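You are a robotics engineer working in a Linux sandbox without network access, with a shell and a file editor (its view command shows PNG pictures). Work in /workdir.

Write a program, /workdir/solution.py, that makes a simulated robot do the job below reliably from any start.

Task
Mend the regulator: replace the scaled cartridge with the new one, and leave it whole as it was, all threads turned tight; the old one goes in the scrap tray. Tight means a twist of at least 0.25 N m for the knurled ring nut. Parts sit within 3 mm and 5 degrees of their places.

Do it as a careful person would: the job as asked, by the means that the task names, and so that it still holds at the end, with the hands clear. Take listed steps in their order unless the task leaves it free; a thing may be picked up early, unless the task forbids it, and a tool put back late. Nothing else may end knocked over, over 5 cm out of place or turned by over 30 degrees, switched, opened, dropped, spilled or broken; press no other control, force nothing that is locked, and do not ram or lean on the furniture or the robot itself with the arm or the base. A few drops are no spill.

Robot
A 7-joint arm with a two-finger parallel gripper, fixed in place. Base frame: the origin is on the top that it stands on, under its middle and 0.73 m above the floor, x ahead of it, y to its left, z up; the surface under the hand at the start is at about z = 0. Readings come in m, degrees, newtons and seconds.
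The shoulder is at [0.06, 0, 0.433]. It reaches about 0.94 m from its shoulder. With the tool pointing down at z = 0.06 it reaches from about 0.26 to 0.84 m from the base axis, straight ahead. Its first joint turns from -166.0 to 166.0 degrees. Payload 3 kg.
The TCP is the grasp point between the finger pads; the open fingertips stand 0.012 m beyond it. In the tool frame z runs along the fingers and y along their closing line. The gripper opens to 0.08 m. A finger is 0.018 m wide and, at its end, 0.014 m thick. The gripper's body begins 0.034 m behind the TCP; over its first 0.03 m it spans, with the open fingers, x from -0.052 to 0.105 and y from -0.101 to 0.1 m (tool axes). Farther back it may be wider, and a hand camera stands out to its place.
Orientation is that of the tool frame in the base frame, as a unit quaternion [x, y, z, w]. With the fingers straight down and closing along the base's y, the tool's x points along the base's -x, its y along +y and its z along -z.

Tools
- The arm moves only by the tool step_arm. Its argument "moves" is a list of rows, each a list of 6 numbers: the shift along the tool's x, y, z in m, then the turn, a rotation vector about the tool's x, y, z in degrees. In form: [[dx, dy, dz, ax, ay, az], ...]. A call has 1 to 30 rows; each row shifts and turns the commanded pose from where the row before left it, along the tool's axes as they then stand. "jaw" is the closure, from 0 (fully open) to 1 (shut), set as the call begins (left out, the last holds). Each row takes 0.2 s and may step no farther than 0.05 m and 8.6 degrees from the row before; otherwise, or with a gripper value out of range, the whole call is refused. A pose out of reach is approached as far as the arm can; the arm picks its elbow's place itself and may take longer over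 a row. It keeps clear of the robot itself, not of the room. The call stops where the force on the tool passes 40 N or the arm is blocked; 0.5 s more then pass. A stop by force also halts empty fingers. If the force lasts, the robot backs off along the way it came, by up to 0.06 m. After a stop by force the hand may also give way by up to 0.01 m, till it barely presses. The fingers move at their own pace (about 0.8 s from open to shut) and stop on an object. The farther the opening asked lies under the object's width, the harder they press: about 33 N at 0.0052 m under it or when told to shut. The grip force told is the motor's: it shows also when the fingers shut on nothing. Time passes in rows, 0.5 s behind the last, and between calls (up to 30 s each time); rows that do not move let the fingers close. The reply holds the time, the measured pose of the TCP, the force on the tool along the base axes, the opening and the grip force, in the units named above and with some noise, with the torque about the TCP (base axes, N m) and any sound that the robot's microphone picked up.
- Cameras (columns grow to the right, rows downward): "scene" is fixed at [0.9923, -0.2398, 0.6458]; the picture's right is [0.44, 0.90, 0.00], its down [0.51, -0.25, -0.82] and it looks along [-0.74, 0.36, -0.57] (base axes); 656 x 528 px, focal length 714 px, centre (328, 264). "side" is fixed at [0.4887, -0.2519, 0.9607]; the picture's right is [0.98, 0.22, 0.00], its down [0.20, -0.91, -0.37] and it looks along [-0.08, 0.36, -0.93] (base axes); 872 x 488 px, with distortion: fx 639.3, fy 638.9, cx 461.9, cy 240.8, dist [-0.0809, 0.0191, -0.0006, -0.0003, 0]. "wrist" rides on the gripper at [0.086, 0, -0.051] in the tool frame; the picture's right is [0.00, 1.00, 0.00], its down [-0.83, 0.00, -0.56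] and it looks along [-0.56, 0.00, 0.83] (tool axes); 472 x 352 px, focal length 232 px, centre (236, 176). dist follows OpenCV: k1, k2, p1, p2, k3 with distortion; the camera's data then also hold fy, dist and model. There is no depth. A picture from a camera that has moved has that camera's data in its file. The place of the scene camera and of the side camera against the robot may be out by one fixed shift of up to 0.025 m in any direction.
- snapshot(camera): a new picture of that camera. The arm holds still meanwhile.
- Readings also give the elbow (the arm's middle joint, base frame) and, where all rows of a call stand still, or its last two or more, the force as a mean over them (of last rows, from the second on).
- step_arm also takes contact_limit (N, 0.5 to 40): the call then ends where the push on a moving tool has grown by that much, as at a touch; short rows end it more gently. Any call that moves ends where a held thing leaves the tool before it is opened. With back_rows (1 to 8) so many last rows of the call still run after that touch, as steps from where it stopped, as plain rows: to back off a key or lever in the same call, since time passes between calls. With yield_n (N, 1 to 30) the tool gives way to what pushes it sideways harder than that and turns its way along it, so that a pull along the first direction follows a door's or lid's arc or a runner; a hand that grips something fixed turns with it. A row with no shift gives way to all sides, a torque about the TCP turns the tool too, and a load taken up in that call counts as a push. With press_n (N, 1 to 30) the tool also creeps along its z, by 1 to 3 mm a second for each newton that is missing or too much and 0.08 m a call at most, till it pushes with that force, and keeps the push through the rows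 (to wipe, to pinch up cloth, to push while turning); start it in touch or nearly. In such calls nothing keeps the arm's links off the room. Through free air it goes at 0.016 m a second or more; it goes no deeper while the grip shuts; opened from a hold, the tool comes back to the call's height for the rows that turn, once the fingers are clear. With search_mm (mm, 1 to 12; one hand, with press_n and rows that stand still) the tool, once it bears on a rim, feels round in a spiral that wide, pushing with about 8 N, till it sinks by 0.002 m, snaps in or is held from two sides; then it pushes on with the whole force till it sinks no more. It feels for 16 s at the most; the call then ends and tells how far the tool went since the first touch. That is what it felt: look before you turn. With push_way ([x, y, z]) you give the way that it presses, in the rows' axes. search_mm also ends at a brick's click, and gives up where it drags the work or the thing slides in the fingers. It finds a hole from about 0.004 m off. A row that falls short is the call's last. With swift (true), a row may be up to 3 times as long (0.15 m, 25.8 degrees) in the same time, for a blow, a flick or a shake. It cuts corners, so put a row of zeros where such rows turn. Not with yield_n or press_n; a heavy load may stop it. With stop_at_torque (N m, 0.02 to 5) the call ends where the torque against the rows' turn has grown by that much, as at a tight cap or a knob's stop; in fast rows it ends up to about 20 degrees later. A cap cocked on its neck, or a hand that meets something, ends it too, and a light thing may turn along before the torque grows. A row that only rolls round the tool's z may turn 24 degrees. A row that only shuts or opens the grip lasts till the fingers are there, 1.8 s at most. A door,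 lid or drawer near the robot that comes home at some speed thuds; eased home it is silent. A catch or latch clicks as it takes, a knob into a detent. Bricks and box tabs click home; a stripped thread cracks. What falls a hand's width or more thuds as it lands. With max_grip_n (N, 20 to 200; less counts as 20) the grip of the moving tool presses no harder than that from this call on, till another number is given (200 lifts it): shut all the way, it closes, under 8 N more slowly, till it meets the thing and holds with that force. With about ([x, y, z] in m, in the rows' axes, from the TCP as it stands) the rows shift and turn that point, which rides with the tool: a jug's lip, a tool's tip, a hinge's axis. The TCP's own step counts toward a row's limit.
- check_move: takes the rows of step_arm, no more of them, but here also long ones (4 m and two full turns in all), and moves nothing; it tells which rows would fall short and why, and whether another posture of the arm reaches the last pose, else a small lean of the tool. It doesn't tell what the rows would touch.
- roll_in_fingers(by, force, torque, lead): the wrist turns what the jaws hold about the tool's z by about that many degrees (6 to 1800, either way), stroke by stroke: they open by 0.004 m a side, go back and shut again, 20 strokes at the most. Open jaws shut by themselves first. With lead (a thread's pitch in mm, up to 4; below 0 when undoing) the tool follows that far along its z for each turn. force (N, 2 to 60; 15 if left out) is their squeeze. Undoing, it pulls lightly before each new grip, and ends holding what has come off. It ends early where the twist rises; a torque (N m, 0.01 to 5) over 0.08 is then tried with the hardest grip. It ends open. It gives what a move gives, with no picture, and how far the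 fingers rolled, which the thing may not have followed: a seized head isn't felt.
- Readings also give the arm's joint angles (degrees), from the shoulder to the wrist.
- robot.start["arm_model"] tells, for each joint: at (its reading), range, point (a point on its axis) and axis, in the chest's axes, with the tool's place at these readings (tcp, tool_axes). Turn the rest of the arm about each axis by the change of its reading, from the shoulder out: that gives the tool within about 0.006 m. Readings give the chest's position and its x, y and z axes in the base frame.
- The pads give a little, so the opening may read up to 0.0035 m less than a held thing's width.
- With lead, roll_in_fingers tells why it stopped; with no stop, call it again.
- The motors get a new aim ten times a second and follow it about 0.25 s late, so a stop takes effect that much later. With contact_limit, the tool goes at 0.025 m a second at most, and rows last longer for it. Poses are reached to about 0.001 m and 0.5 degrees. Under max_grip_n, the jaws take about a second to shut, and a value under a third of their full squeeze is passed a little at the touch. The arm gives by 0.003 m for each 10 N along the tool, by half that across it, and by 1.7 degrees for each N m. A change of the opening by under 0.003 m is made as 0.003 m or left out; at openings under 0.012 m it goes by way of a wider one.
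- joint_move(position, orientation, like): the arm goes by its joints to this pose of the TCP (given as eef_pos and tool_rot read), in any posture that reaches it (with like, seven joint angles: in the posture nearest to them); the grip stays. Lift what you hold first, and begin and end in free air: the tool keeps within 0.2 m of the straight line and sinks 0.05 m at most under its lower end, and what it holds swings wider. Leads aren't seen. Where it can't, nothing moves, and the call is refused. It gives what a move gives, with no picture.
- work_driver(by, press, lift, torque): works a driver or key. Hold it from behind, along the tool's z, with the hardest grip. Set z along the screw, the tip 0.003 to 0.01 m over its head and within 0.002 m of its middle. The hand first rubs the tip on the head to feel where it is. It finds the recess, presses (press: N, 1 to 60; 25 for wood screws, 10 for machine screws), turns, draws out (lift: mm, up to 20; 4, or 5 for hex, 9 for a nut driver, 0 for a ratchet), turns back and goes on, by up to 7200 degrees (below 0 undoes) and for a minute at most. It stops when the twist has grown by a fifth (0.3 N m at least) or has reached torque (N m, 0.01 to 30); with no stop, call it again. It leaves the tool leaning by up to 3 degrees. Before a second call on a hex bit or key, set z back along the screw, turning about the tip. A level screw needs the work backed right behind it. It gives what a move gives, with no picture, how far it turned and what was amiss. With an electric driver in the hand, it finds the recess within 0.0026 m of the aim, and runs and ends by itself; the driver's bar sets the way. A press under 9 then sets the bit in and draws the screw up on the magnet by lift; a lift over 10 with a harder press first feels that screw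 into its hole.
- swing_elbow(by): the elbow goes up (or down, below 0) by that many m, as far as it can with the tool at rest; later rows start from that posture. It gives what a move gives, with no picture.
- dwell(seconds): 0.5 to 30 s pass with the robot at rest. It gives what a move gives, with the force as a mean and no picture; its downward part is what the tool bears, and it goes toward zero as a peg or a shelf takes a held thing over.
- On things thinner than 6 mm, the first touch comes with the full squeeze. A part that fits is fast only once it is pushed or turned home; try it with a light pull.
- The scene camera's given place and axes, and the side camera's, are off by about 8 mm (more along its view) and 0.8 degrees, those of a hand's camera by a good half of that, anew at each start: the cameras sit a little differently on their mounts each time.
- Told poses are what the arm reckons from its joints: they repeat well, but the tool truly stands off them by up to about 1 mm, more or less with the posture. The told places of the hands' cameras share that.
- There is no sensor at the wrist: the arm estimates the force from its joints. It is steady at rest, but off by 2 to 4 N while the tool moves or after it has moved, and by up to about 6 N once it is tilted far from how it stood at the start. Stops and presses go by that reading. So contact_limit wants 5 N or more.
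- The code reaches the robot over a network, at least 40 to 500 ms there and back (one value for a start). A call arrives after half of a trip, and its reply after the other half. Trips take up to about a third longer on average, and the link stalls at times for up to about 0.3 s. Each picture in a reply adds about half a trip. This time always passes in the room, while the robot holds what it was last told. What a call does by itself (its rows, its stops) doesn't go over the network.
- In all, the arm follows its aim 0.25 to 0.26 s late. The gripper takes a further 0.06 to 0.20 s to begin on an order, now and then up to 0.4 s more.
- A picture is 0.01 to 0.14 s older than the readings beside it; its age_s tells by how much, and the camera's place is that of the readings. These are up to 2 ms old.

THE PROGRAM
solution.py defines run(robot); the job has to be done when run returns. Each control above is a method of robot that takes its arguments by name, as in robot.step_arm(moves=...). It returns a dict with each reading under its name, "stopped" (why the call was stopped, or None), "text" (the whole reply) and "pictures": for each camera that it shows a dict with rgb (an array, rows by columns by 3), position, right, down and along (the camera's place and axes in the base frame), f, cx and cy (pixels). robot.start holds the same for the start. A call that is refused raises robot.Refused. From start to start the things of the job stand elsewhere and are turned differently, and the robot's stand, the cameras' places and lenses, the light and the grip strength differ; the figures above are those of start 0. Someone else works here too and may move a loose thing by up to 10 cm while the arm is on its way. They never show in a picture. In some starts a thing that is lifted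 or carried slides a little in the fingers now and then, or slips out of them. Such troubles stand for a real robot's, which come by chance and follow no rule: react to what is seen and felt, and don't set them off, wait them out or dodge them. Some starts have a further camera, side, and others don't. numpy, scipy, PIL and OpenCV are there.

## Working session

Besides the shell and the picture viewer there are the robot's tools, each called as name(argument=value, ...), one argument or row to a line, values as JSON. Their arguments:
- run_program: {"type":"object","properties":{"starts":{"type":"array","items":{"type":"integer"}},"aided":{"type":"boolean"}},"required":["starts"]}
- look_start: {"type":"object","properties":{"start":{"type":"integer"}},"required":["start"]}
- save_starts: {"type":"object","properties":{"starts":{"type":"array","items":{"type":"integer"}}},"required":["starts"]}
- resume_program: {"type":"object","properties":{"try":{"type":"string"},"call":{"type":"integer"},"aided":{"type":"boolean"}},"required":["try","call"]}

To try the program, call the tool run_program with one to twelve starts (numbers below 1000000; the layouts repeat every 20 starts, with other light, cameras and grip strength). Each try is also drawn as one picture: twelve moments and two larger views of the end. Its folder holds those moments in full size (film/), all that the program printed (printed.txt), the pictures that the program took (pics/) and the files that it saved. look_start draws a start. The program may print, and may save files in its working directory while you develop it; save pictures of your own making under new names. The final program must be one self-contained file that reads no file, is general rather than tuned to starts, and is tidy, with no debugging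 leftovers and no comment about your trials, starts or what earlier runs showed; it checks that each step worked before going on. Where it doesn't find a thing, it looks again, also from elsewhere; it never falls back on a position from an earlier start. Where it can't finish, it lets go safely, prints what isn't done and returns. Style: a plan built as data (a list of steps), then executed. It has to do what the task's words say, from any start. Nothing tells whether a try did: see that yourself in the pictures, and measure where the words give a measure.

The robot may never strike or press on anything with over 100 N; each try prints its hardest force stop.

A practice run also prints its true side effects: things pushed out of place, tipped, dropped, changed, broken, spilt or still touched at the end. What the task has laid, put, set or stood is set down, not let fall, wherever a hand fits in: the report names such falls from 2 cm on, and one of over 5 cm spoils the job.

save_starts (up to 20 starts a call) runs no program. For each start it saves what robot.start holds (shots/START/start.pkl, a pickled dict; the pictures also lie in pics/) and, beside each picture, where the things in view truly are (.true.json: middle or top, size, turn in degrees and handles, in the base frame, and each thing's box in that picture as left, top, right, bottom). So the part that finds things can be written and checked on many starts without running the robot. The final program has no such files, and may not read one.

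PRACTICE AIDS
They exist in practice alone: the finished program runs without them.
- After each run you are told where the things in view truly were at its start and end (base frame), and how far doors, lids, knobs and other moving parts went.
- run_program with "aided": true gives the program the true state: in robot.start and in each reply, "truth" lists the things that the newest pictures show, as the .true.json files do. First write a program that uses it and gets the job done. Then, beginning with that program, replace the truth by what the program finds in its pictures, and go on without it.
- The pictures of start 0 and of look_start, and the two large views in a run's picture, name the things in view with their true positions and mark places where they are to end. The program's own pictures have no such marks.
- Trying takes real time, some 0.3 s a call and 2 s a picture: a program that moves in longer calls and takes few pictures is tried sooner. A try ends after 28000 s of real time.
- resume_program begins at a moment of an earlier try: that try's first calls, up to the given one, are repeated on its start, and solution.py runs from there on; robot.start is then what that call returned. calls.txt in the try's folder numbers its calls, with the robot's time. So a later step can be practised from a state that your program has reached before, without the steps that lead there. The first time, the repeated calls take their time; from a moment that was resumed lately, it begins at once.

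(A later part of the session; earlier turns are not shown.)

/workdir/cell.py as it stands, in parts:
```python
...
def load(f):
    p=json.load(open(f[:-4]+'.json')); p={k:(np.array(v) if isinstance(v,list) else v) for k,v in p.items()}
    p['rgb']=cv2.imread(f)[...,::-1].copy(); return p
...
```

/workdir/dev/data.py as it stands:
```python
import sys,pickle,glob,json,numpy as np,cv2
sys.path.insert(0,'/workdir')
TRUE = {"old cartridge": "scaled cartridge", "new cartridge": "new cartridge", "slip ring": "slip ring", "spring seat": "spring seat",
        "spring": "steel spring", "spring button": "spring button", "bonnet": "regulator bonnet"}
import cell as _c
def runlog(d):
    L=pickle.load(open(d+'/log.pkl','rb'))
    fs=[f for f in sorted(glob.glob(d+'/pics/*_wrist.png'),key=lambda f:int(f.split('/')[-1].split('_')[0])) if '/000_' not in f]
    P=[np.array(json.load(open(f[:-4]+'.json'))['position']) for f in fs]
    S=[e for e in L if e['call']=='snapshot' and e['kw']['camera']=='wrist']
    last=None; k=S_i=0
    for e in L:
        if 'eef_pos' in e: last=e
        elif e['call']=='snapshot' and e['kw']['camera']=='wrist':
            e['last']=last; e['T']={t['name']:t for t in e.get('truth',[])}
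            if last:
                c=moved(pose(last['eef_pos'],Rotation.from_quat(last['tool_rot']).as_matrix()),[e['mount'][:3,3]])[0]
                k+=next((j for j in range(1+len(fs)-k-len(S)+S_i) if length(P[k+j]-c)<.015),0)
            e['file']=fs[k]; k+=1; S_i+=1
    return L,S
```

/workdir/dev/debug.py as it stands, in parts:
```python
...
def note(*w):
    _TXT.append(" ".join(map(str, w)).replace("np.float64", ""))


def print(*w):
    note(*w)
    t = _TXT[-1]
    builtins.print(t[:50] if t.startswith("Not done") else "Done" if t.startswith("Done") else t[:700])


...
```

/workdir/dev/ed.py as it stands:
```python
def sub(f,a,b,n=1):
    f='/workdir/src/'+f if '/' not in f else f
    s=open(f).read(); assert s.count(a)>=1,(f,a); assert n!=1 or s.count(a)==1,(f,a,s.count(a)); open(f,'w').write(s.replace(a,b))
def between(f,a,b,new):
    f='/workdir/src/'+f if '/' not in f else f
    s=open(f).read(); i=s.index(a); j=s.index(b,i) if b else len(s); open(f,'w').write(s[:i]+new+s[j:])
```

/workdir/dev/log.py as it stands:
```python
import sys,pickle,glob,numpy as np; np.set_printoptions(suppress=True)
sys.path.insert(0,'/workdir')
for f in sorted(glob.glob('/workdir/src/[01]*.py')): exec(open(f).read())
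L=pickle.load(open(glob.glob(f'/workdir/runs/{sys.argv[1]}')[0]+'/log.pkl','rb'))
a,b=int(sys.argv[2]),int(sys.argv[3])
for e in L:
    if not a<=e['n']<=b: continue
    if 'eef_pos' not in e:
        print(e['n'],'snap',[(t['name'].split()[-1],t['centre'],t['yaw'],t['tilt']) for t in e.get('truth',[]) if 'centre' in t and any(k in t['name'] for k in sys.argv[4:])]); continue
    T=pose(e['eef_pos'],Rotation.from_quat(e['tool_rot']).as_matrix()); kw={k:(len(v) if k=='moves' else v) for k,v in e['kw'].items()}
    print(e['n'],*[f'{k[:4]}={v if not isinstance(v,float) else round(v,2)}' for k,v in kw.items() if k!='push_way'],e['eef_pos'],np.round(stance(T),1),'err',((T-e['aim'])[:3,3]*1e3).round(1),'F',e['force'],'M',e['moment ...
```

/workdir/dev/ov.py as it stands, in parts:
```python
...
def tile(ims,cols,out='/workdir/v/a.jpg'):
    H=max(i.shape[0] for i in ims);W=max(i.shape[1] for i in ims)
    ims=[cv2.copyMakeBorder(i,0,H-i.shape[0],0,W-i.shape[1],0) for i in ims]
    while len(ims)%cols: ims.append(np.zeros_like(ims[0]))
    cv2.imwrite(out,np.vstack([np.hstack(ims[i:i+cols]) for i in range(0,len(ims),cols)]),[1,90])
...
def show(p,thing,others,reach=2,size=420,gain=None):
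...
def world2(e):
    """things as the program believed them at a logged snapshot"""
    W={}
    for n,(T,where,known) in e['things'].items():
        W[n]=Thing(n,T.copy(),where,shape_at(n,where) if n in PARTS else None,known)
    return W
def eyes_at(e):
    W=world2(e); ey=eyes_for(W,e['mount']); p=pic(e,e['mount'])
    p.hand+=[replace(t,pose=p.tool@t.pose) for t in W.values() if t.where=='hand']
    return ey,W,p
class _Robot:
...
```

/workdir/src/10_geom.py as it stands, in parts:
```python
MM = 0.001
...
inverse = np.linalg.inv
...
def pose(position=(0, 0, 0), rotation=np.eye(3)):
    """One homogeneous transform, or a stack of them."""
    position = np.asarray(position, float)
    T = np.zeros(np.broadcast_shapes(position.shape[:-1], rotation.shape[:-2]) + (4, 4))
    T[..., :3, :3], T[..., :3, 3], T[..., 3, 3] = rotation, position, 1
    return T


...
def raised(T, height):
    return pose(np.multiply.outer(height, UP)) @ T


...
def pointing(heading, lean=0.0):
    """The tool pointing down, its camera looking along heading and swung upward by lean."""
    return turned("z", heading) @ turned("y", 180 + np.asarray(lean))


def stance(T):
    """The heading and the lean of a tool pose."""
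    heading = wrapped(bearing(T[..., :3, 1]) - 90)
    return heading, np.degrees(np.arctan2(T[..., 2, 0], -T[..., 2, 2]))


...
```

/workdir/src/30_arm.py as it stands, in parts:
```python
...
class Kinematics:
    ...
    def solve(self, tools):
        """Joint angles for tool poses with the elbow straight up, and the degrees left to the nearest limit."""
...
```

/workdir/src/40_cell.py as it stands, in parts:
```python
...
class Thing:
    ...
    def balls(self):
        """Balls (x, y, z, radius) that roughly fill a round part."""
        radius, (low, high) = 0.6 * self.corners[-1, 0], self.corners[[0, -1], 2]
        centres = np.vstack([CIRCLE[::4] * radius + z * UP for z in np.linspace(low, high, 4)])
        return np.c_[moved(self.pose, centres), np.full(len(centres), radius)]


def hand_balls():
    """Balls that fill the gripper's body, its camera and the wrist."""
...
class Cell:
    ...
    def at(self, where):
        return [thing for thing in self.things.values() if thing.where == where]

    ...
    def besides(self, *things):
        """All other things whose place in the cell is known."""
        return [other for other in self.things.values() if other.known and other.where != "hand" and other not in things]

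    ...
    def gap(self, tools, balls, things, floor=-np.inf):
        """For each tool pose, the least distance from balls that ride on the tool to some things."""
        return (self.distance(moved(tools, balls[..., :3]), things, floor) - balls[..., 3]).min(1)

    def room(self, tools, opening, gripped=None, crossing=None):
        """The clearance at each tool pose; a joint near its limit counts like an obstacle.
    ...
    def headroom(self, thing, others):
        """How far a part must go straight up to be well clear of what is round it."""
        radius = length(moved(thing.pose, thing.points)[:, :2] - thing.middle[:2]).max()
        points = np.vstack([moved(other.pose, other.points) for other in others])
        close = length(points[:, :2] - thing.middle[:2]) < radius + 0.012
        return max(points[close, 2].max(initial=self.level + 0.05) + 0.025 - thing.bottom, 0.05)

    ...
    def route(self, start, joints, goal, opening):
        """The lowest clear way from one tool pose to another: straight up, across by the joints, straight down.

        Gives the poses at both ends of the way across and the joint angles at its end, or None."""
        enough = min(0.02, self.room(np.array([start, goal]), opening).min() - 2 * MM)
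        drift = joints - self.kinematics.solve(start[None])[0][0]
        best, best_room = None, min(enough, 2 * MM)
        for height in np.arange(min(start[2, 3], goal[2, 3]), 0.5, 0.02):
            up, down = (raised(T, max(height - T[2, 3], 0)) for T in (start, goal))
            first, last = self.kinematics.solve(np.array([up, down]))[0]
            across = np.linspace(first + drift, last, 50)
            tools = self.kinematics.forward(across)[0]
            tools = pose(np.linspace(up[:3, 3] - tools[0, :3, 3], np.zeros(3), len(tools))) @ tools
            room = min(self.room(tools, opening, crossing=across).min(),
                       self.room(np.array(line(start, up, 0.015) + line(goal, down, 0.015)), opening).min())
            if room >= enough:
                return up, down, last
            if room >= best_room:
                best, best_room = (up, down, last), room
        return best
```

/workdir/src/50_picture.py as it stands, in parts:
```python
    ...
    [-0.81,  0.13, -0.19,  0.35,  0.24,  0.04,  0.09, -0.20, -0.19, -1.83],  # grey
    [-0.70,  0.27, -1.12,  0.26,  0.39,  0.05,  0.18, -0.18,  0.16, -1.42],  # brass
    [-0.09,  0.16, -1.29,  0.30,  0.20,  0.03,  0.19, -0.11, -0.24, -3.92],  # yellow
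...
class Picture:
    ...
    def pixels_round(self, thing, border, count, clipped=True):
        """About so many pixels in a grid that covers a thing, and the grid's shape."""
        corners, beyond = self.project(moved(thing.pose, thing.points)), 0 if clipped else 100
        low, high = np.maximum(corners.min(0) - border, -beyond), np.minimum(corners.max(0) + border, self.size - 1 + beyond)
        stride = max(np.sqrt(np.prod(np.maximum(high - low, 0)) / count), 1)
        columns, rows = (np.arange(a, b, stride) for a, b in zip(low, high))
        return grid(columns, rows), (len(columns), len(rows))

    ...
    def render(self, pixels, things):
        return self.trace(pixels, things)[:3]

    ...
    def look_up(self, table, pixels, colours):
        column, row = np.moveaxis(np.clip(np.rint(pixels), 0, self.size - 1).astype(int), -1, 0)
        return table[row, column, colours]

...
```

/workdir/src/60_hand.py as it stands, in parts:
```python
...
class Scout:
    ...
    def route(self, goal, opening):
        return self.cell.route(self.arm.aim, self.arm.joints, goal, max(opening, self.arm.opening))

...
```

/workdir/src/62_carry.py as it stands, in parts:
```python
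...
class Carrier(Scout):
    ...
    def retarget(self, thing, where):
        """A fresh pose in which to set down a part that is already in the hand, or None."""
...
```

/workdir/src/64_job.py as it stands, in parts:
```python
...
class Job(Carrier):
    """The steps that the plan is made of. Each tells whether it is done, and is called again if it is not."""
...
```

resume_program(
  try="038_start124",
  call=86,
  aided=true,
)

```text
start 124: the program ran to its end; ended at 467 s after 75 calls; force stops 0; side effects: none; picture: runs/051_start124/film.png
truly, at the start (base frame, m): new cartridge middle [0.592, -0.182, 0.039], turned -180.0 degrees; regulator bonnet middle [0.392, -0.173, 0.124], turned -45.0 degrees; knurled ring nut middle [0.392, -0.173, 0.08], turned -45.0 degrees; scrap top [0.284, 0.075, 0.004], turned -63.0 degrees
truly, at the end (base frame, m): new cartridge middle [0.592, -0.182, 0.039], turned -180.0 degrees; slip ring middle [0.393, -0.172, 0.083], turned -45.0 degrees; spring seat middle [0.393, -0.173, 0.091], turned -45.0 degrees; steel spring middle [0.393, -0.172, 0.114], turned -45.0 degrees; spring button middle [0.393, -0.173, 0.137], turned -45.0 degrees; regulator bonnet middle [0.325, -0.336, 0.037], turned 37.0 degrees; knurled ring nut middle [0.325, -0.335, 0.017], turned 157.0 degrees; scaled cartridge middle [0.393, -0.173, 0.074], turned -45.0 degrees; scrap top [0.284, 0.075, 0.004], turned -63.0 degrees; scrap tray middle [0.284, 0.075, 0.015], turned -63.0 degrees
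    14 found astray bonnet [0.69 2.04 1.  ] [293, -291, 26] tilt 93 off (1.6, 6)
    45 found astray bonnet [0.74 2.21 1.  ] [248, -273, 27] tilt 96 off (0.6, 3)
   POSTURE 68 [-48.  -0. -16. 153.   0.  28. -93.] [-63.  -0.   0. 153.  -0.  28. -93.]
    75 found bench bonnet [0.87 1.69 1.  ] [325, -336, 1] tilt 0 off (0.5, 0)
Done
   twists searches 0
```

```bash
cd /workdir && cp -r src bak/src_051 && cat > /tmp/t.py <<'EOF'
exec(open('/workdir/dev/ov.py').read())
ims=[]
for d,n in (('032_start16',122),('032_start17',122),('033_start129',133)):
    L,S=runlog('/workdir/runs/'+d); e=[x for x in S if x['n']==n][0]
    ey,W,p=eyes_at(e); t=W['spring seat']
    ims.append(show(p,t,ey.cell.besides(t),size=400))
    px,_=p.pixels_round(t,0,700); _,o,c=p.render(px,[t]+ey.cell.besides(t)); f=p.look_up(p.features[...,None,:],px[o==0],0)
    print(d,np.percentile(f,[10,50,90],axis=0).round(2).tolist())
tile(ims,3)
EOF
OMP_NUM_THREADS=1 python3 /tmp/t.py && echo ok; grep -E " grip | down |clear way" runs/049_start124/log.txt | head -4; python3 dev/log.py 049_start124 50 62 bonnet | sed -E 's/posi=.*like=\[[^]]*\]/JM/; s/orie=\[[^]]*\]//' | cut -c1-150
```

```text
032_start16 [[-1.68, 0.29, -1.12, -2.23], [-1.01, 0.35, -0.97, -1.91], [-0.84, 0.44, -0.39, -1.62]]
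032_start17 [[-2.14, 0.34, -1.07, -2.4], [-1.54, 0.41, -0.77, -1.94], [-1.18, 0.57, -0.12, -1.28]]
033_start129 [[-2.05, 0.23, -1.2, -2.38], [-0.98, 0.42, -1.02, -1.92], [-0.76, 0.49, -0.04, -1.27]]
ok
    42 grip bare bonnet [-148.   -0.] 0.055  -> bench [ 0.488 -0.032  0.024] tilt 90 cpu 1.9
   53 ('bonnet', 'bench') the hand did not get through: there is no clear way
    60 down bare bonnet bench [-0.2  0.3 -0.5] 
    75 grip bare bonnet [22. -0.] 0.055  -> bench [ 0.488 -0.032  0.024] tilt 94 cpu 2.2
50 move=1 jaw=1.0 [0.3011, -0.2628, 0.0542] [-148.    -0.1] err [ 0.1  0.  -0.1] F [0.1, -0.4, 0.8] M 0.17 0.036 
51 snap [('bonnet', [0.308, -0.258, 0.035], -18.0, 148)]
52 move=16 cont=12.0 [0.3004, -0.2633, 0.1308] [-148.    -0.1] err [-0.6 -0.5 -0.1] F [-0.7, -0.3, 0.6] M 0.1 0.036 
53 snap [('bonnet', [0.307, -0.258, 0.112], -18.0, 148)]
54 move=30 cont=16 [0.3011, -0.2628, 0.2806] [-148.    -0.1] err [ 0.1  0.  -0.3] F [0.4, 0.3, -1.9] M 0.03 0.036 
55 move=20 cont=16 [0.3007, -0.2628, 0.3807] [-148.    0.] err [-0.3  0.  -0.2] F [-0.6, -0.1, -0.2] M -0.02 0.036 
56 JM  [0.4837, -0.0666, 0.1222] [21. 62.] err [ 182.7  196.2 -258.7] F [-2.3, -1.7, 1.8] M 0.27 0.036 
57 move=1 [0.483, -0.0667, 0.1023] [21.3 61.9] err [-0.6  0.4  0.3] F [-2.5, -1.5, 1.2] M 0.34 0.036 
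58 snap [('bonnet', [0.464, -0.074, 0.101], 108.0, 86)]
59 move=1 [0.483, -0.0668, 0.1023] [21.3 61.9] err [-0.6  0.3  0.3] F [-2.6, -1.3, 1.2] M 0.35 0.036 
60 move=16 cont=8 [0.4834, -0.0668, 0.0265] [21.3 61.9] err [-0.2  0.3  4.5] F [-1.6, -1.6, 3.3] M 0.26 0.036 stopped in row 16: the force on the tool
61 move=1 jaw=0.2 [0.4833, -0.0668, 0.0264] [21.3 61.9] err [-0.3  0.3 -0.1] F [-1.7, -1.5, 1.8] M 0.27 0.064 
62 move=6 [0.4831, -0.0666, 0.1051] [21.3 61.9] err [-0.5  0.5 -0.4] F [-1.8, -1.4, 0.3] M 0.27 0.064 
```

View /workdir/v/a.jpg

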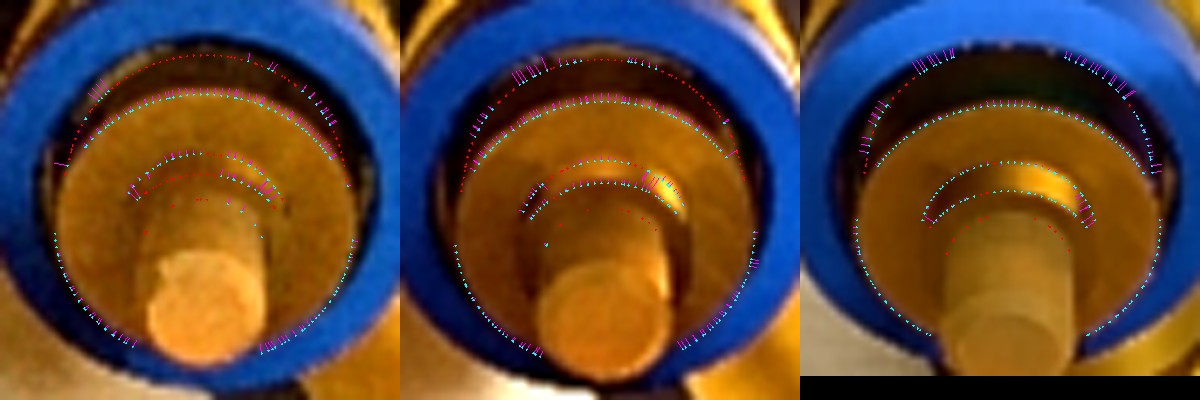

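```bash
cd /workdir && cat dev/bench_locate.py dev/bench_search.py; cat > /tmp/t.py <<'EOF'
exec(open('/workdir/dev/ov.py').read())
L=pickle.load(open('/workdir/runs/049_start124/log.pkl','rb'))
e=[x for x in L if x['n']==53][0]; last=[x for x in L if x['n']==52][0]
r=_Robot(); r.start=pickle.load(open('/workdir/shots/4/start.pkl','rb')); j=Job(r); j.arm.note(last); j.arm.aim=j.arm.tool; j.cell.things=world2(e)
c=j.cell; H=np.arange(0,.3,.02); T=raised(j.arm.aim,H)
print((c.room(T,.036)*1e3).round()); q,m=c.kinematics.solve(T); print(m.round()); print(q[[0,5,10]].round(),j.arm.joints)
print((c.gap(T,hand_balls(),c.besides())*1e3).round()); print((c.gap(T,c.at('hand')[0].balls(),c.besides())*1e3).round())
G=pose((0.483,-0.0667,0.1023))@pointing(21,62); T=raised(G,H); print((c.room(T,.036)*1e3).round(), c.kinematics.solve(T)[0][0].round())
EOF
OMP_NUM_THREADS=1 python3 /tmp/t.py
```

```text
exec(open('/workdir/dev/ov.py').read())
import re,collections
rs=np.random.RandomState(0); R=collections.defaultdict(list)
_fit=fit; LAST={}
def fit(*a,**k):
    r=_fit(*a,**k); LAST['s']=r.mean(); return r
for d in sorted(glob.glob('/workdir/runs/'+sys.argv[1])):
    try: L,S=runlog(d); txt=open(d+'/log.txt').read()
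    except Exception: continue
    S={e['n']:e for e in S}
    for n,name in re.findall(r'(\d+) locate \w+ ([a-z ]+) \[',txt):
        if name not in PARTS: continue
        ey,W,p=eyes_at(S[int(n)]); t=W[name]
        if t.where not in('bench','regulator'): continue
        P=t.place.copy()
        if t.where=='bench': t.pose=pose(np.r_[rs.uniform(-.004,.004,2),0])@t.pose; ok=ey.locate(t,p)
        else: ey.align(p); P=t.place.copy(); ok=ey.locate(t,p,0)
        err=length(t.place-P)*1e3; R[name,t.where].append((err,LAST['s']))
        if not ok or err>2: print(d[-11:],n,name,t.where,ok,round(err,1),round(LAST['s'],2))
for k,v in sorted(R.items()):
    v=np.array(v); print(k,len(v),'err',np.percentile(v[:,0],[50,90]).round(2),'share',np.percentile(v[:,1],[0,10,50]).round(2))
exec(open('/workdir/dev/ov.py').read())
import re,time
def off(thing,t):
    top=max(s.high for s in SHAPES[thing.name])+.0008; a,b=tilt(thing.pose),t['tilt']
    if PARTS[thing.name].reversible: a,b=min(a,180-a),min(b,180-b)
    return round(1e3*float(length(moved(thing.pose,[top/2*UP])[0]-t['centre'])),1),round(abs(a-b))
_l=likeness; LOG=[]
def likeness(ev,g,share,*a):
    gain,seen,whole=match(ev,g)[:,0]; r=_l(ev,g,share,*a); LOG.append((round(float(r)*1e3,1),round(float(share.mean()),2),len(share),round(float(gain/max(seen,1e-9)),2),round(float(tilt(g.pose))),(g.place*1e3).round().tolist())); return r
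only=[int(x) for x in sys.argv[2:]]
for d in sorted(glob.glob('/workdir/runs/'+sys.argv[1])):
    L,S=runlog(d); txt=open(d+'/log.txt').read()
    for n,k,name in re.findall(r'(\d+) search ([3]) \w+ ([a-z ]+) \[',txt):
        if name not in PARTS or only and int(n) not in only: continue
        es=[e for e in S if e['n']<=int(n)][-int(k):]
        ey,W,p=eyes_at(es[-1]); ps=[eyes_at(e)[2] for e in es]; t=W[name]; LOG.clear(); t0=time.time()
        ok=ey.search(t,ps,t.middle); T=es[-1]['T'].get(TRUE[name])
        o=off(t,T) if T else None
        if only or not ok or not o or o[0]>2.5 or o[1]>5: print(d[-11:],n,name,ok,o,'true tilt',T and T['tilt'],round(time.time()-t0))
        else: print('.',end='',flush=True)
        if only: print(*sorted(LOG,reverse=True)[:12],sep='\n')
[18. 16. 15. 14. 14. 14. 14. 15. 16. 17. 19. 21. 23. 25. 26.]
[13. 12. 11. 10. 10. 10. 10. 11. 11. 12. 13. 15. 16. 18. 19.]
[[-48.  15.   0. 161.  -2.   4. 102.]
 [-48.  -8.   0. 164.  -0.  24. 101.]
 [-48. -25.   0. 161.  -0.  44. 101.]] [-45.8  15.3  -1.  161.3   2.8   3.5  98.5]
[ 31.  47.  65.  82. 102. 108. 108. 108. 108. 108. 108. 108. 110. 113. 117.]
[ 25.  45.  65.  65.  68.  75.  86.  99. 115. 131. 148. 165. 182. 183. 183.]
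[35. 46. 26. 43. 29. 44. 60. 77. 75. 71. 80. 77. 89. 89. 89.] [ -0.  50.   0. 102. -19.  89. -10.]
```

```bash
cd /workdir && cat > /tmp/t.py <<'EOF'
exec(open('/workdir/dev/ov.py').read())
L=pickle.load(open('/workdir/runs/049_start124/log.pkl','rb'))
e=[x for x in L if x['n']==53][0]; last=[x for x in L if x['n']==52][0]
r=_Robot(); r.start=pickle.load(open('/workdir/shots/4/start.pkl','rb')); j=Job(r); j.arm.note(last); j.arm.aim=j.arm.tool; j.cell.things=world2(e)
c=j.cell; t=c['bare bonnet']; T=j.retarget(t,'bench'); G=raised(T@inverse(t.pose),c.headroom(replace(t,pose=T),c.besides())); print(G[:3,3],stance(G))
_room=c.room
def room(tools,o,gripped=None,crossing=None):
    r=_room(tools,o,gripped,crossing); print('X' if crossing is not None else 'V',round(r.min()*1e3),r.argmin(),len(r),end='; '); return r
c.room=room
print(j.route(G,0) is not None)
EOF
OMP_NUM_THREADS=1 python3 /tmp/t.py
```

```text
[ 0.48360236 -0.06710045  0.10200742] (np.float64(21.182355588458762), np.float64(62.000000000000014))
V 18 0 2; X -47 22 50; V 18 0 2; X -40 20 50; V 18 0 3; X -25 18 50; V 17 0 4; X -14 14 50; V 16 2 8; X -14 15 50; V 15 3 10; X -14 15 50; V 14 4 12; X -4 20 50; V 14 6 16; X 18 19 50; V 14 6 18; X 41 19 50; V 14 6 20; X 57 0 50; V 14 6 24; X 69 0 50; V 14 6 26; X 76 49 50; V 14 5 28; X 88 49 50; V 14 6 32; X 88 49 50; V 14 6 34; X 88 49 50; V 14 5 36; X 88 49 50; V 14 6 40; X 88 49 50; V 14 6 42; X 88 49 50; V 14 5 44; X 88 49 50; V 14 6 48; X 88 49 50; V 14 6 50; True
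```

```bash
cd /workdir && cat > /tmp/e.py <<'EOF'
exec(open('/workdir/dev/ed.py').read())
sub('40_cell.py','best, best_room = None, min(enough, 2 * MM)\n','best, best_room = None, min(enough, 2 * MM) - MM\n')
sub('40_cell.py','if room >= best_room:','if room > best_room + MM:')
EOF
python3 /tmp/e.py; export OMP_NUM_THREADS=1; cp -r src /tmp/src_a; (time python3 dev/bench_locate.py '03[23]_start1[123]*' > /tmp/a.txt) 2>&1 | grep real & sleep 5; sed -i 's/\[-0.70,  0.27, -1.12,  0.26,/[-0.70,  0.27, -1.12,  0.45,/' src/50_picture.py; python3 dev/bench_locate.py '03[23]_start1[123]*' > /tmp/b.txt; wait; paste -d'\n' /tmp/a.txt /tmp/b.txt | grep -E "seat|bonnet|old|False"
```

```text
real	2m41.639s
32_start123 230 spring bench False 3.8 0.35
32_start123 230 spring bench False 3.8 0.35
32_start123 244 spring regulator False 0.0 0.48
32_start123 244 spring regulator False 0.0 0.5
33_start129 133 spring seat regulator False 0.0 0.75
33_start129 133 spring seat regulator False 0.0 0.75
('bonnet', 'bench') 32 err [0.48 0.92] share [0.63 0.78 0.89]
('bonnet', 'bench') 32 err [0.48 0.91] share [0.63 0.78 0.88]
('bonnet', 'regulator') 32 err [0.41 0.73] share [0.8  0.85 0.93]
('bonnet', 'regulator') 32 err [0.42 0.73] share [0.8  0.85 0.93]
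('old cartridge', 'regulator') 18 err [0.36 0.86] share [0.62 0.7  0.8 ]
('old cartridge', 'regulator') 18 err [0.35 0.78] share [0.62 0.69 0.8 ]
('spring seat', 'bench') 32 err [0.46 0.85] share [0.71 0.83 0.94]
('spring seat', 'bench') 32 err [0.45 0.85] share [0.71 0.83 0.94]
('spring seat', 'regulator') 32 err [0.35 0.59] share [0.65 0.75 0.85]
('spring seat', 'regulator') 32 err [0.33 0.59] share [0.65 0.75 0.86]
```

```bash
cd /workdir; wc -l src/*; cat dev/build.sh; cat src/00_head* src/10_geom* src/20_shapes*
```

```text
   36 src/00_head.py
   69 src/10_geom.py
  154 src/20_shapes.py
  133 src/30_arm.py
  221 src/40_cell.py
  237 src/50_picture.py
  165 src/52_search.py
  117 src/55_eyes.py
  147 src/60_hand.py
  231 src/62_carry.py
  254 src/64_job.py
   36 src/70_plan.py
 1800 total
#!/bin/bash
# build.sh [extra dev files...]
cd /workdir; cat src/*.py "$@" > solution.py; python3 -m py_compile solution.py
"""Mend the pressure regulator: swap its scaled cartridge for the new one.

The job is the list PLAN at the end of this file. The things are found by fitting their known
shapes to the wrist camera's pictures. Lengths are in metres and angles in degrees, unless said otherwise.
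"""
from contextlib import suppress
from dataclasses import dataclass, replace
from itertools import product

import cv2
import numpy as np
from scipy.spatial.transform import Rotation


class Trouble(Exception):
    """A step cannot be finished."""


class Setback(Trouble):
    """Something went amiss that a fresh look and another try may mend."""


class Stuck(Setback):
    """A gripped part is held fast where it is."""


class Cramped(Trouble):
    """The hand has no room at a part."""


class Missing(Trouble):
    """A thing is nowhere to be seen."""


# ---------------------------------------------------------------- geometry

MM = 0.001
UP = np.array([0.0, 0.0, 1.0])
inverse = np.linalg.inv


def length(v):
    return np.linalg.norm(v, axis=-1)


def unit(v):
    return v / np.maximum(length(v), 1e-12)[..., None]


def wrapped(degrees):
    return (degrees + 180) % 360 - 180


def bearing(v):
    return np.degrees(np.arctan2(v[..., 1], v[..., 0]))


def pose(position=(0, 0, 0), rotation=np.eye(3)):
    """One homogeneous transform, or a stack of them."""
    position = np.asarray(position, float)
    T = np.zeros(np.broadcast_shapes(position.shape[:-1], rotation.shape[:-2]) + (4, 4))
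    T[..., :3, :3], T[..., :3, 3], T[..., 3, 3] = rotation, position, 1
    return T


def turned(axis, degrees):
    vector = np.multiply.outer(np.radians(degrees), np.eye(3)["xyz".index(axis)])
    return pose(rotation=Rotation.from_rotvec(vector).as_matrix())


def nudge(twist):
    """The transform of a shift and a rotation vector in radians."""
    return pose(twist[:3], Rotation.from_rotvec(twist[3:]).as_matrix())


def moved(T, points):
    return np.asarray(points) @ np.swapaxes(T[..., :3, :3], -1, -2) + T[..., None, :3, 3]


def raised(T, height):
    return pose(np.multiply.outer(height, UP)) @ T


def tilt(T):
    return np.degrees(np.arccos(np.clip(T[..., 2, 2], -1, 1)))


def pointing(heading, lean=0.0):
    """The tool pointing down, its camera looking along heading and swung upward by lean."""
    return turned("z", heading) @ turned("y", 180 + np.asarray(lean))


def stance(T):
    """The heading and the lean of a tool pose."""
    heading = wrapped(bearing(T[..., :3, 1]) - 90)
    return heading, np.degrees(np.arctan2(T[..., 2, 0], -T[..., 2, 2]))


def grid(*axes):
    return np.stack(np.meshgrid(*axes, indexing="ij"), -1).reshape(-1, len(axes))


CIRCLE = turned("z", np.arange(0, 360, 22.5))[:, :3, 0]


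# ---------------------------------------------------------------- shapes

BENCH, BLACK, WHITE, GREY, BRASS, YELLOW, RED, RUST, BLUE, STEEL, BROWN, VAGUE = range(12)


class Cone:
    """The surface that the line from (r0, z0) to (r1, z1) sweeps round the z axis of frame."""

    def __init__(self, start, end, colour, frame):
        self.start, self.step = np.array(start), np.subtract(end, start)
        self.colour, self.inward, self.facing = colour, inverse(frame), round(bearing(self.step)) % 360
        self.radius = max(start[0], end[0])
        self.low, self.high = sorted((start[1], end[1]))
        self.points = moved(frame, np.vstack([CIRCLE * r + z * UP for r, z in (start, end)]))

    def hit(self, origin, rays):
        o, d = moved(self.inward, origin[None])[0], rays @ self.inward[:3, :3].T
        b, a = unit(self.step) * (-1, 1)
        w0, w1 = a * self.start[0] + b * (self.start[1] - o[2]), -b * d[:, 2]
        A, B, C = d[:, 0] ** 2 + d[:, 1] ** 2, d[:, :2] @ o[:2], o[:2] @ o[:2]
        square = a * a * (B * B - A * C) + A * w0 * w0 - 2 * B * w0 * w1 + C * w1 * w1
        root = a * np.sqrt(np.maximum(square, 0)) * np.array([[-1], [1]])
        t = (w0 * w1 - a * a * B + root) / (a * a * A - w1 * w1 + 1e-15)
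        r = np.sqrt(np.maximum(A * t * t + 2 * B * t + C, 0)) - self.start[0]
        z = o[2] + t * d[:, 2] - self.start[1]
        along = (r * self.step[0] + z * self.step[1]) / (self.step @ self.step)
        on = (square >= 0) & (t > 0) & (along >= 0) & (along <= 1) & (np.abs(a * r + b * z) < 1e-5)
        return np.where(on, t, np.inf).min(0)

    def distance(self, points):
        p = moved(self.inward, points)
        return np.hypot(np.maximum(length(p[:, :2]) - self.radius, 0),
                        p[:, 2] - np.clip(p[:, 2], self.low, self.high))


class Box:
    """A block between two corners, given in mm in the axes of frame."""

    def __init__(self, corner, opposite, colour, frame=pose()):
        self.low, self.high = np.sort([corner, opposite], 0) * MM
        self.colour, self.inward, self.facing = colour, inverse(frame), 0
        self.points = moved(frame, grid(*zip(self.low, self.high)))

    def hit(self, origin, rays):
        o, d = moved(self.inward, origin[None])[0], rays @ self.inward[:3, :3].T + 1e-12
        one, other = (self.low - o) / d, (self.high - o) / d
        near, far = np.minimum(one, other).max(1), np.maximum(one, other).min(1)
        return np.where((near < far) & (near > 0), near, np.inf)

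    def distance(self, points):
        p = moved(self.inward, points)
        return length(p - np.clip(p, self.low, self.high))


def lathe(*profile, frame=pose()):
    """Cones through the points (r, z, colour up to this point) of a profile in mm."""
    return [Cone(np.multiply(a[:2], MM), np.multiply(b[:2], MM), b[2], frame)
            for a, b in zip(profile, profile[1:])]


def rod(radius, low, high, colour, frame=pose()):
    return lathe((0, low), (radius, low, colour), (radius, high, colour), (0, high, colour), frame=frame)


def cartridge_shape(body, flange):
    return lathe((0, 0.5), (14.5, 0.5, body), (14.5, 9, body), (14.5, 24, VAGUE), (14.5, 39.3, body), (22.9, 39.3, flange),
                 (22.9, 42, flange), (16.3, 42, flange), (16.3, 45.6, body), (15.3, 46.6, body), (5.9, 46.6, body),
                 (5.9, 74.3, body), (4.9, 75.3, body), (0, 75.3, body))


def bare_bonnet_shape(frame=pose()):
    return lathe((0, 60), (16, 60, BLACK), (16, 0, BLACK), (23.5, 0, BLACK), (23.5, 5, BLACK), (18.4, 5, BLACK),
                 (18.2, 61.5, BLACK), (14.8, 65.3, BLACK), (8.9, 65.3, BLACK), (8.9, 71.2, RED), (7.9, 72.2, RED),
                 (0, 72.2, RED), frame=frame)


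def nut_shape(inside, frame=pose()):
    return lathe((25.3, 0), (27.2, 0, BRASS), (27.2, 33, BRASS), (19.1, 33, BRASS), (19.1, 28, inside),
                 (25.3, 28, inside), (25.3, 0, inside), frame=frame)


def bonnet_shape(nut, foot=0):
    """The bonnet with the ring nut round it, the nut's foot so many mm over its own."""
    return bare_bonnet_shape(pose(foot * MM * UP)) + nut_shape(VAGUE, pose((foot + nut) * MM * UP))


def regulator_shape():
    pipe, branch = pose((0, 0, 0.0338)) @ turned("y", 90), pose((0.0417, 0, 0.0338)) @ turned("x", -90)
    shape = [Box((-113.3, -39.1, 0), (113.3, 39.1, 5), BLACK)]
    shape += rod(15.5, -62, 62, BRASS, pipe) + rod(10.7, 0, 45.7, BRASS, branch) + rod(13, 45.7, 66.7, RED, branch)
    shape += lathe((0, 13), (21.5, 13, BRASS), (21.5, 55, BRASS), (24, 55, BRASS), (24, 72, BRASS), (15, 72, BRASS),
                   (15, 35, VAGUE), (0, 35, VAGUE))
    for side in (-1, 1):
        shape += rod(20, 58 * side, 80 * side, VAGUE, pipe) + rod(12, 79 * side, 104 * side, VAGUE, pipe)
        shape += [Box((84 * side, -22.8, 4), (97.2 * side, 22.8, 49.7), BLACK)]
    return shape


def tray_shape():
    shape = [Box((-63, -43, 0), (63, 43, 4), RUST), Box((-54, -52, 0), (54, 52, 4), RUST)]
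    for side in (-1, 1):
        shape += [Box((62 * side, -46, 3), (65.7 * side, 46, 28), RUST), Box((-57, 51 * side, 3), (57, 54.8 * side, 28), RUST)]
        shape += rod(7, 3, 28, RUST, pose((0.057, 0.046 * side, 0))) + rod(7, 3, 28, RUST, pose((-0.057, 0.046 * side, 0)))
    return shape


def leaflet_shape():
    """A leaning board. Its origin lies under the drawing of the regulator from above."""
    board = pose((-0.101, -0.019, 0)) @ turned("x", 60)
    return [Box(*corners, colour, board) for *corners, colour in (
        ((-210, 0, -3), (210, 305, 0), WHITE), ((-202, 84, 0), (202, 298, 0.1), VAGUE),
        ((-152, 14, 0), (-48, 84, 0.1), VAGUE), ((28, 13, 0), (174, 63, 0.1), BLACK),
        ((50, 26, 0), (152, 49, 0.2), BRASS), ((83, 20, 0), (119, 56, 0.3), VAGUE),
        ((120, 49, 0), (135, 66, 0.2), BRASS), ((119, 66, 0), (136, 81, 0.2), RED))]


def finger_shape(opening):
    """What the wrist camera sees of the fingers, in the tool frame."""
    shape, gap = [], opening / MM / 2
    for side in (-1, 1):
        shape += [Box((-10, (gap - 0.3) * side, -12), (10, (gap + 16) * side, 13), VAGUE),
                  Box((-11, (gap + 3) * side, -50), (11, (gap + 30) * side, -4), VAGUE)]
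    return shape


SHAPES = {
    "stand": [Box((-216, -115, 0), (148, 228, 100), VAGUE)] + rod(95, 0, 430, VAGUE, pose((0.04, 0, 0))),
    "walls": [Box((-850, 490, 0), (690, 590, 1000), VAGUE), Box((590, -400, 0), (690, 490, 1000), VAGUE),
              Box((-850, -400, 0), (-750, 490, 1000), VAGUE)],
    "regulator": regulator_shape(),
    "tray": tray_shape(),
    "leaflet": leaflet_shape(),
    "old cartridge": cartridge_shape(BROWN, GREY),
    "new cartridge": cartridge_shape(WHITE, BLACK),
    "slip ring": lathe((17.8, 0), (23.2, 0, BLUE), (23.2, 8.2, BLUE), (17.8, 8.2, BLUE), (17.8, 0, BLUE)),
    "spring seat": lathe((6, 0), (14.8, 0, BRASS), (14.8, 11.3, BRASS), (8.6, 11.3, BRASS), (8.6, 16.2, BRASS),
                         (6, 16.2, BRASS), (6, 0, BRASS)),
    "spring": lathe((9, 1.5), (12.1, 1.5, STEEL), (12.1, 37, STEEL), (9, 37, STEEL), (9, 1.5, STEEL)),
    "spring button": lathe((0, 0.5), (8.6, 0.5, YELLOW), (8.6, 5.6, YELLOW), (13.2, 5.6, YELLOW), (13.2, 14.2, YELLOW),
                           (11.2, 15.8, YELLOW), (0, 15.8, YELLOW)),
    "bonnet": bonnet_shape(-23),
    "bare bonnet": bare_bonnet_shape(),
    "ring nut": nut_shape(BRASS),
}
CREASED = ("slip ring", "spring seat", "spring button", "ring nut")  # these show where their faces meet
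WHOLE = SHAPES["regulator"] + bonnet_shape(-23, 87)
NUT_LOOSE = {"regulator": bonnet_shape(-17), "bench": bonnet_shape(0), "astray": bonnet_shape(12)}


def shape_at(name, where):
    """A part's shape where it rests: the loose ring nut rides up on the bonnet."""
    return NUT_LOOSE.get(where, SHAPES[name]) if name == "bonnet" else SHAPES[name]
```

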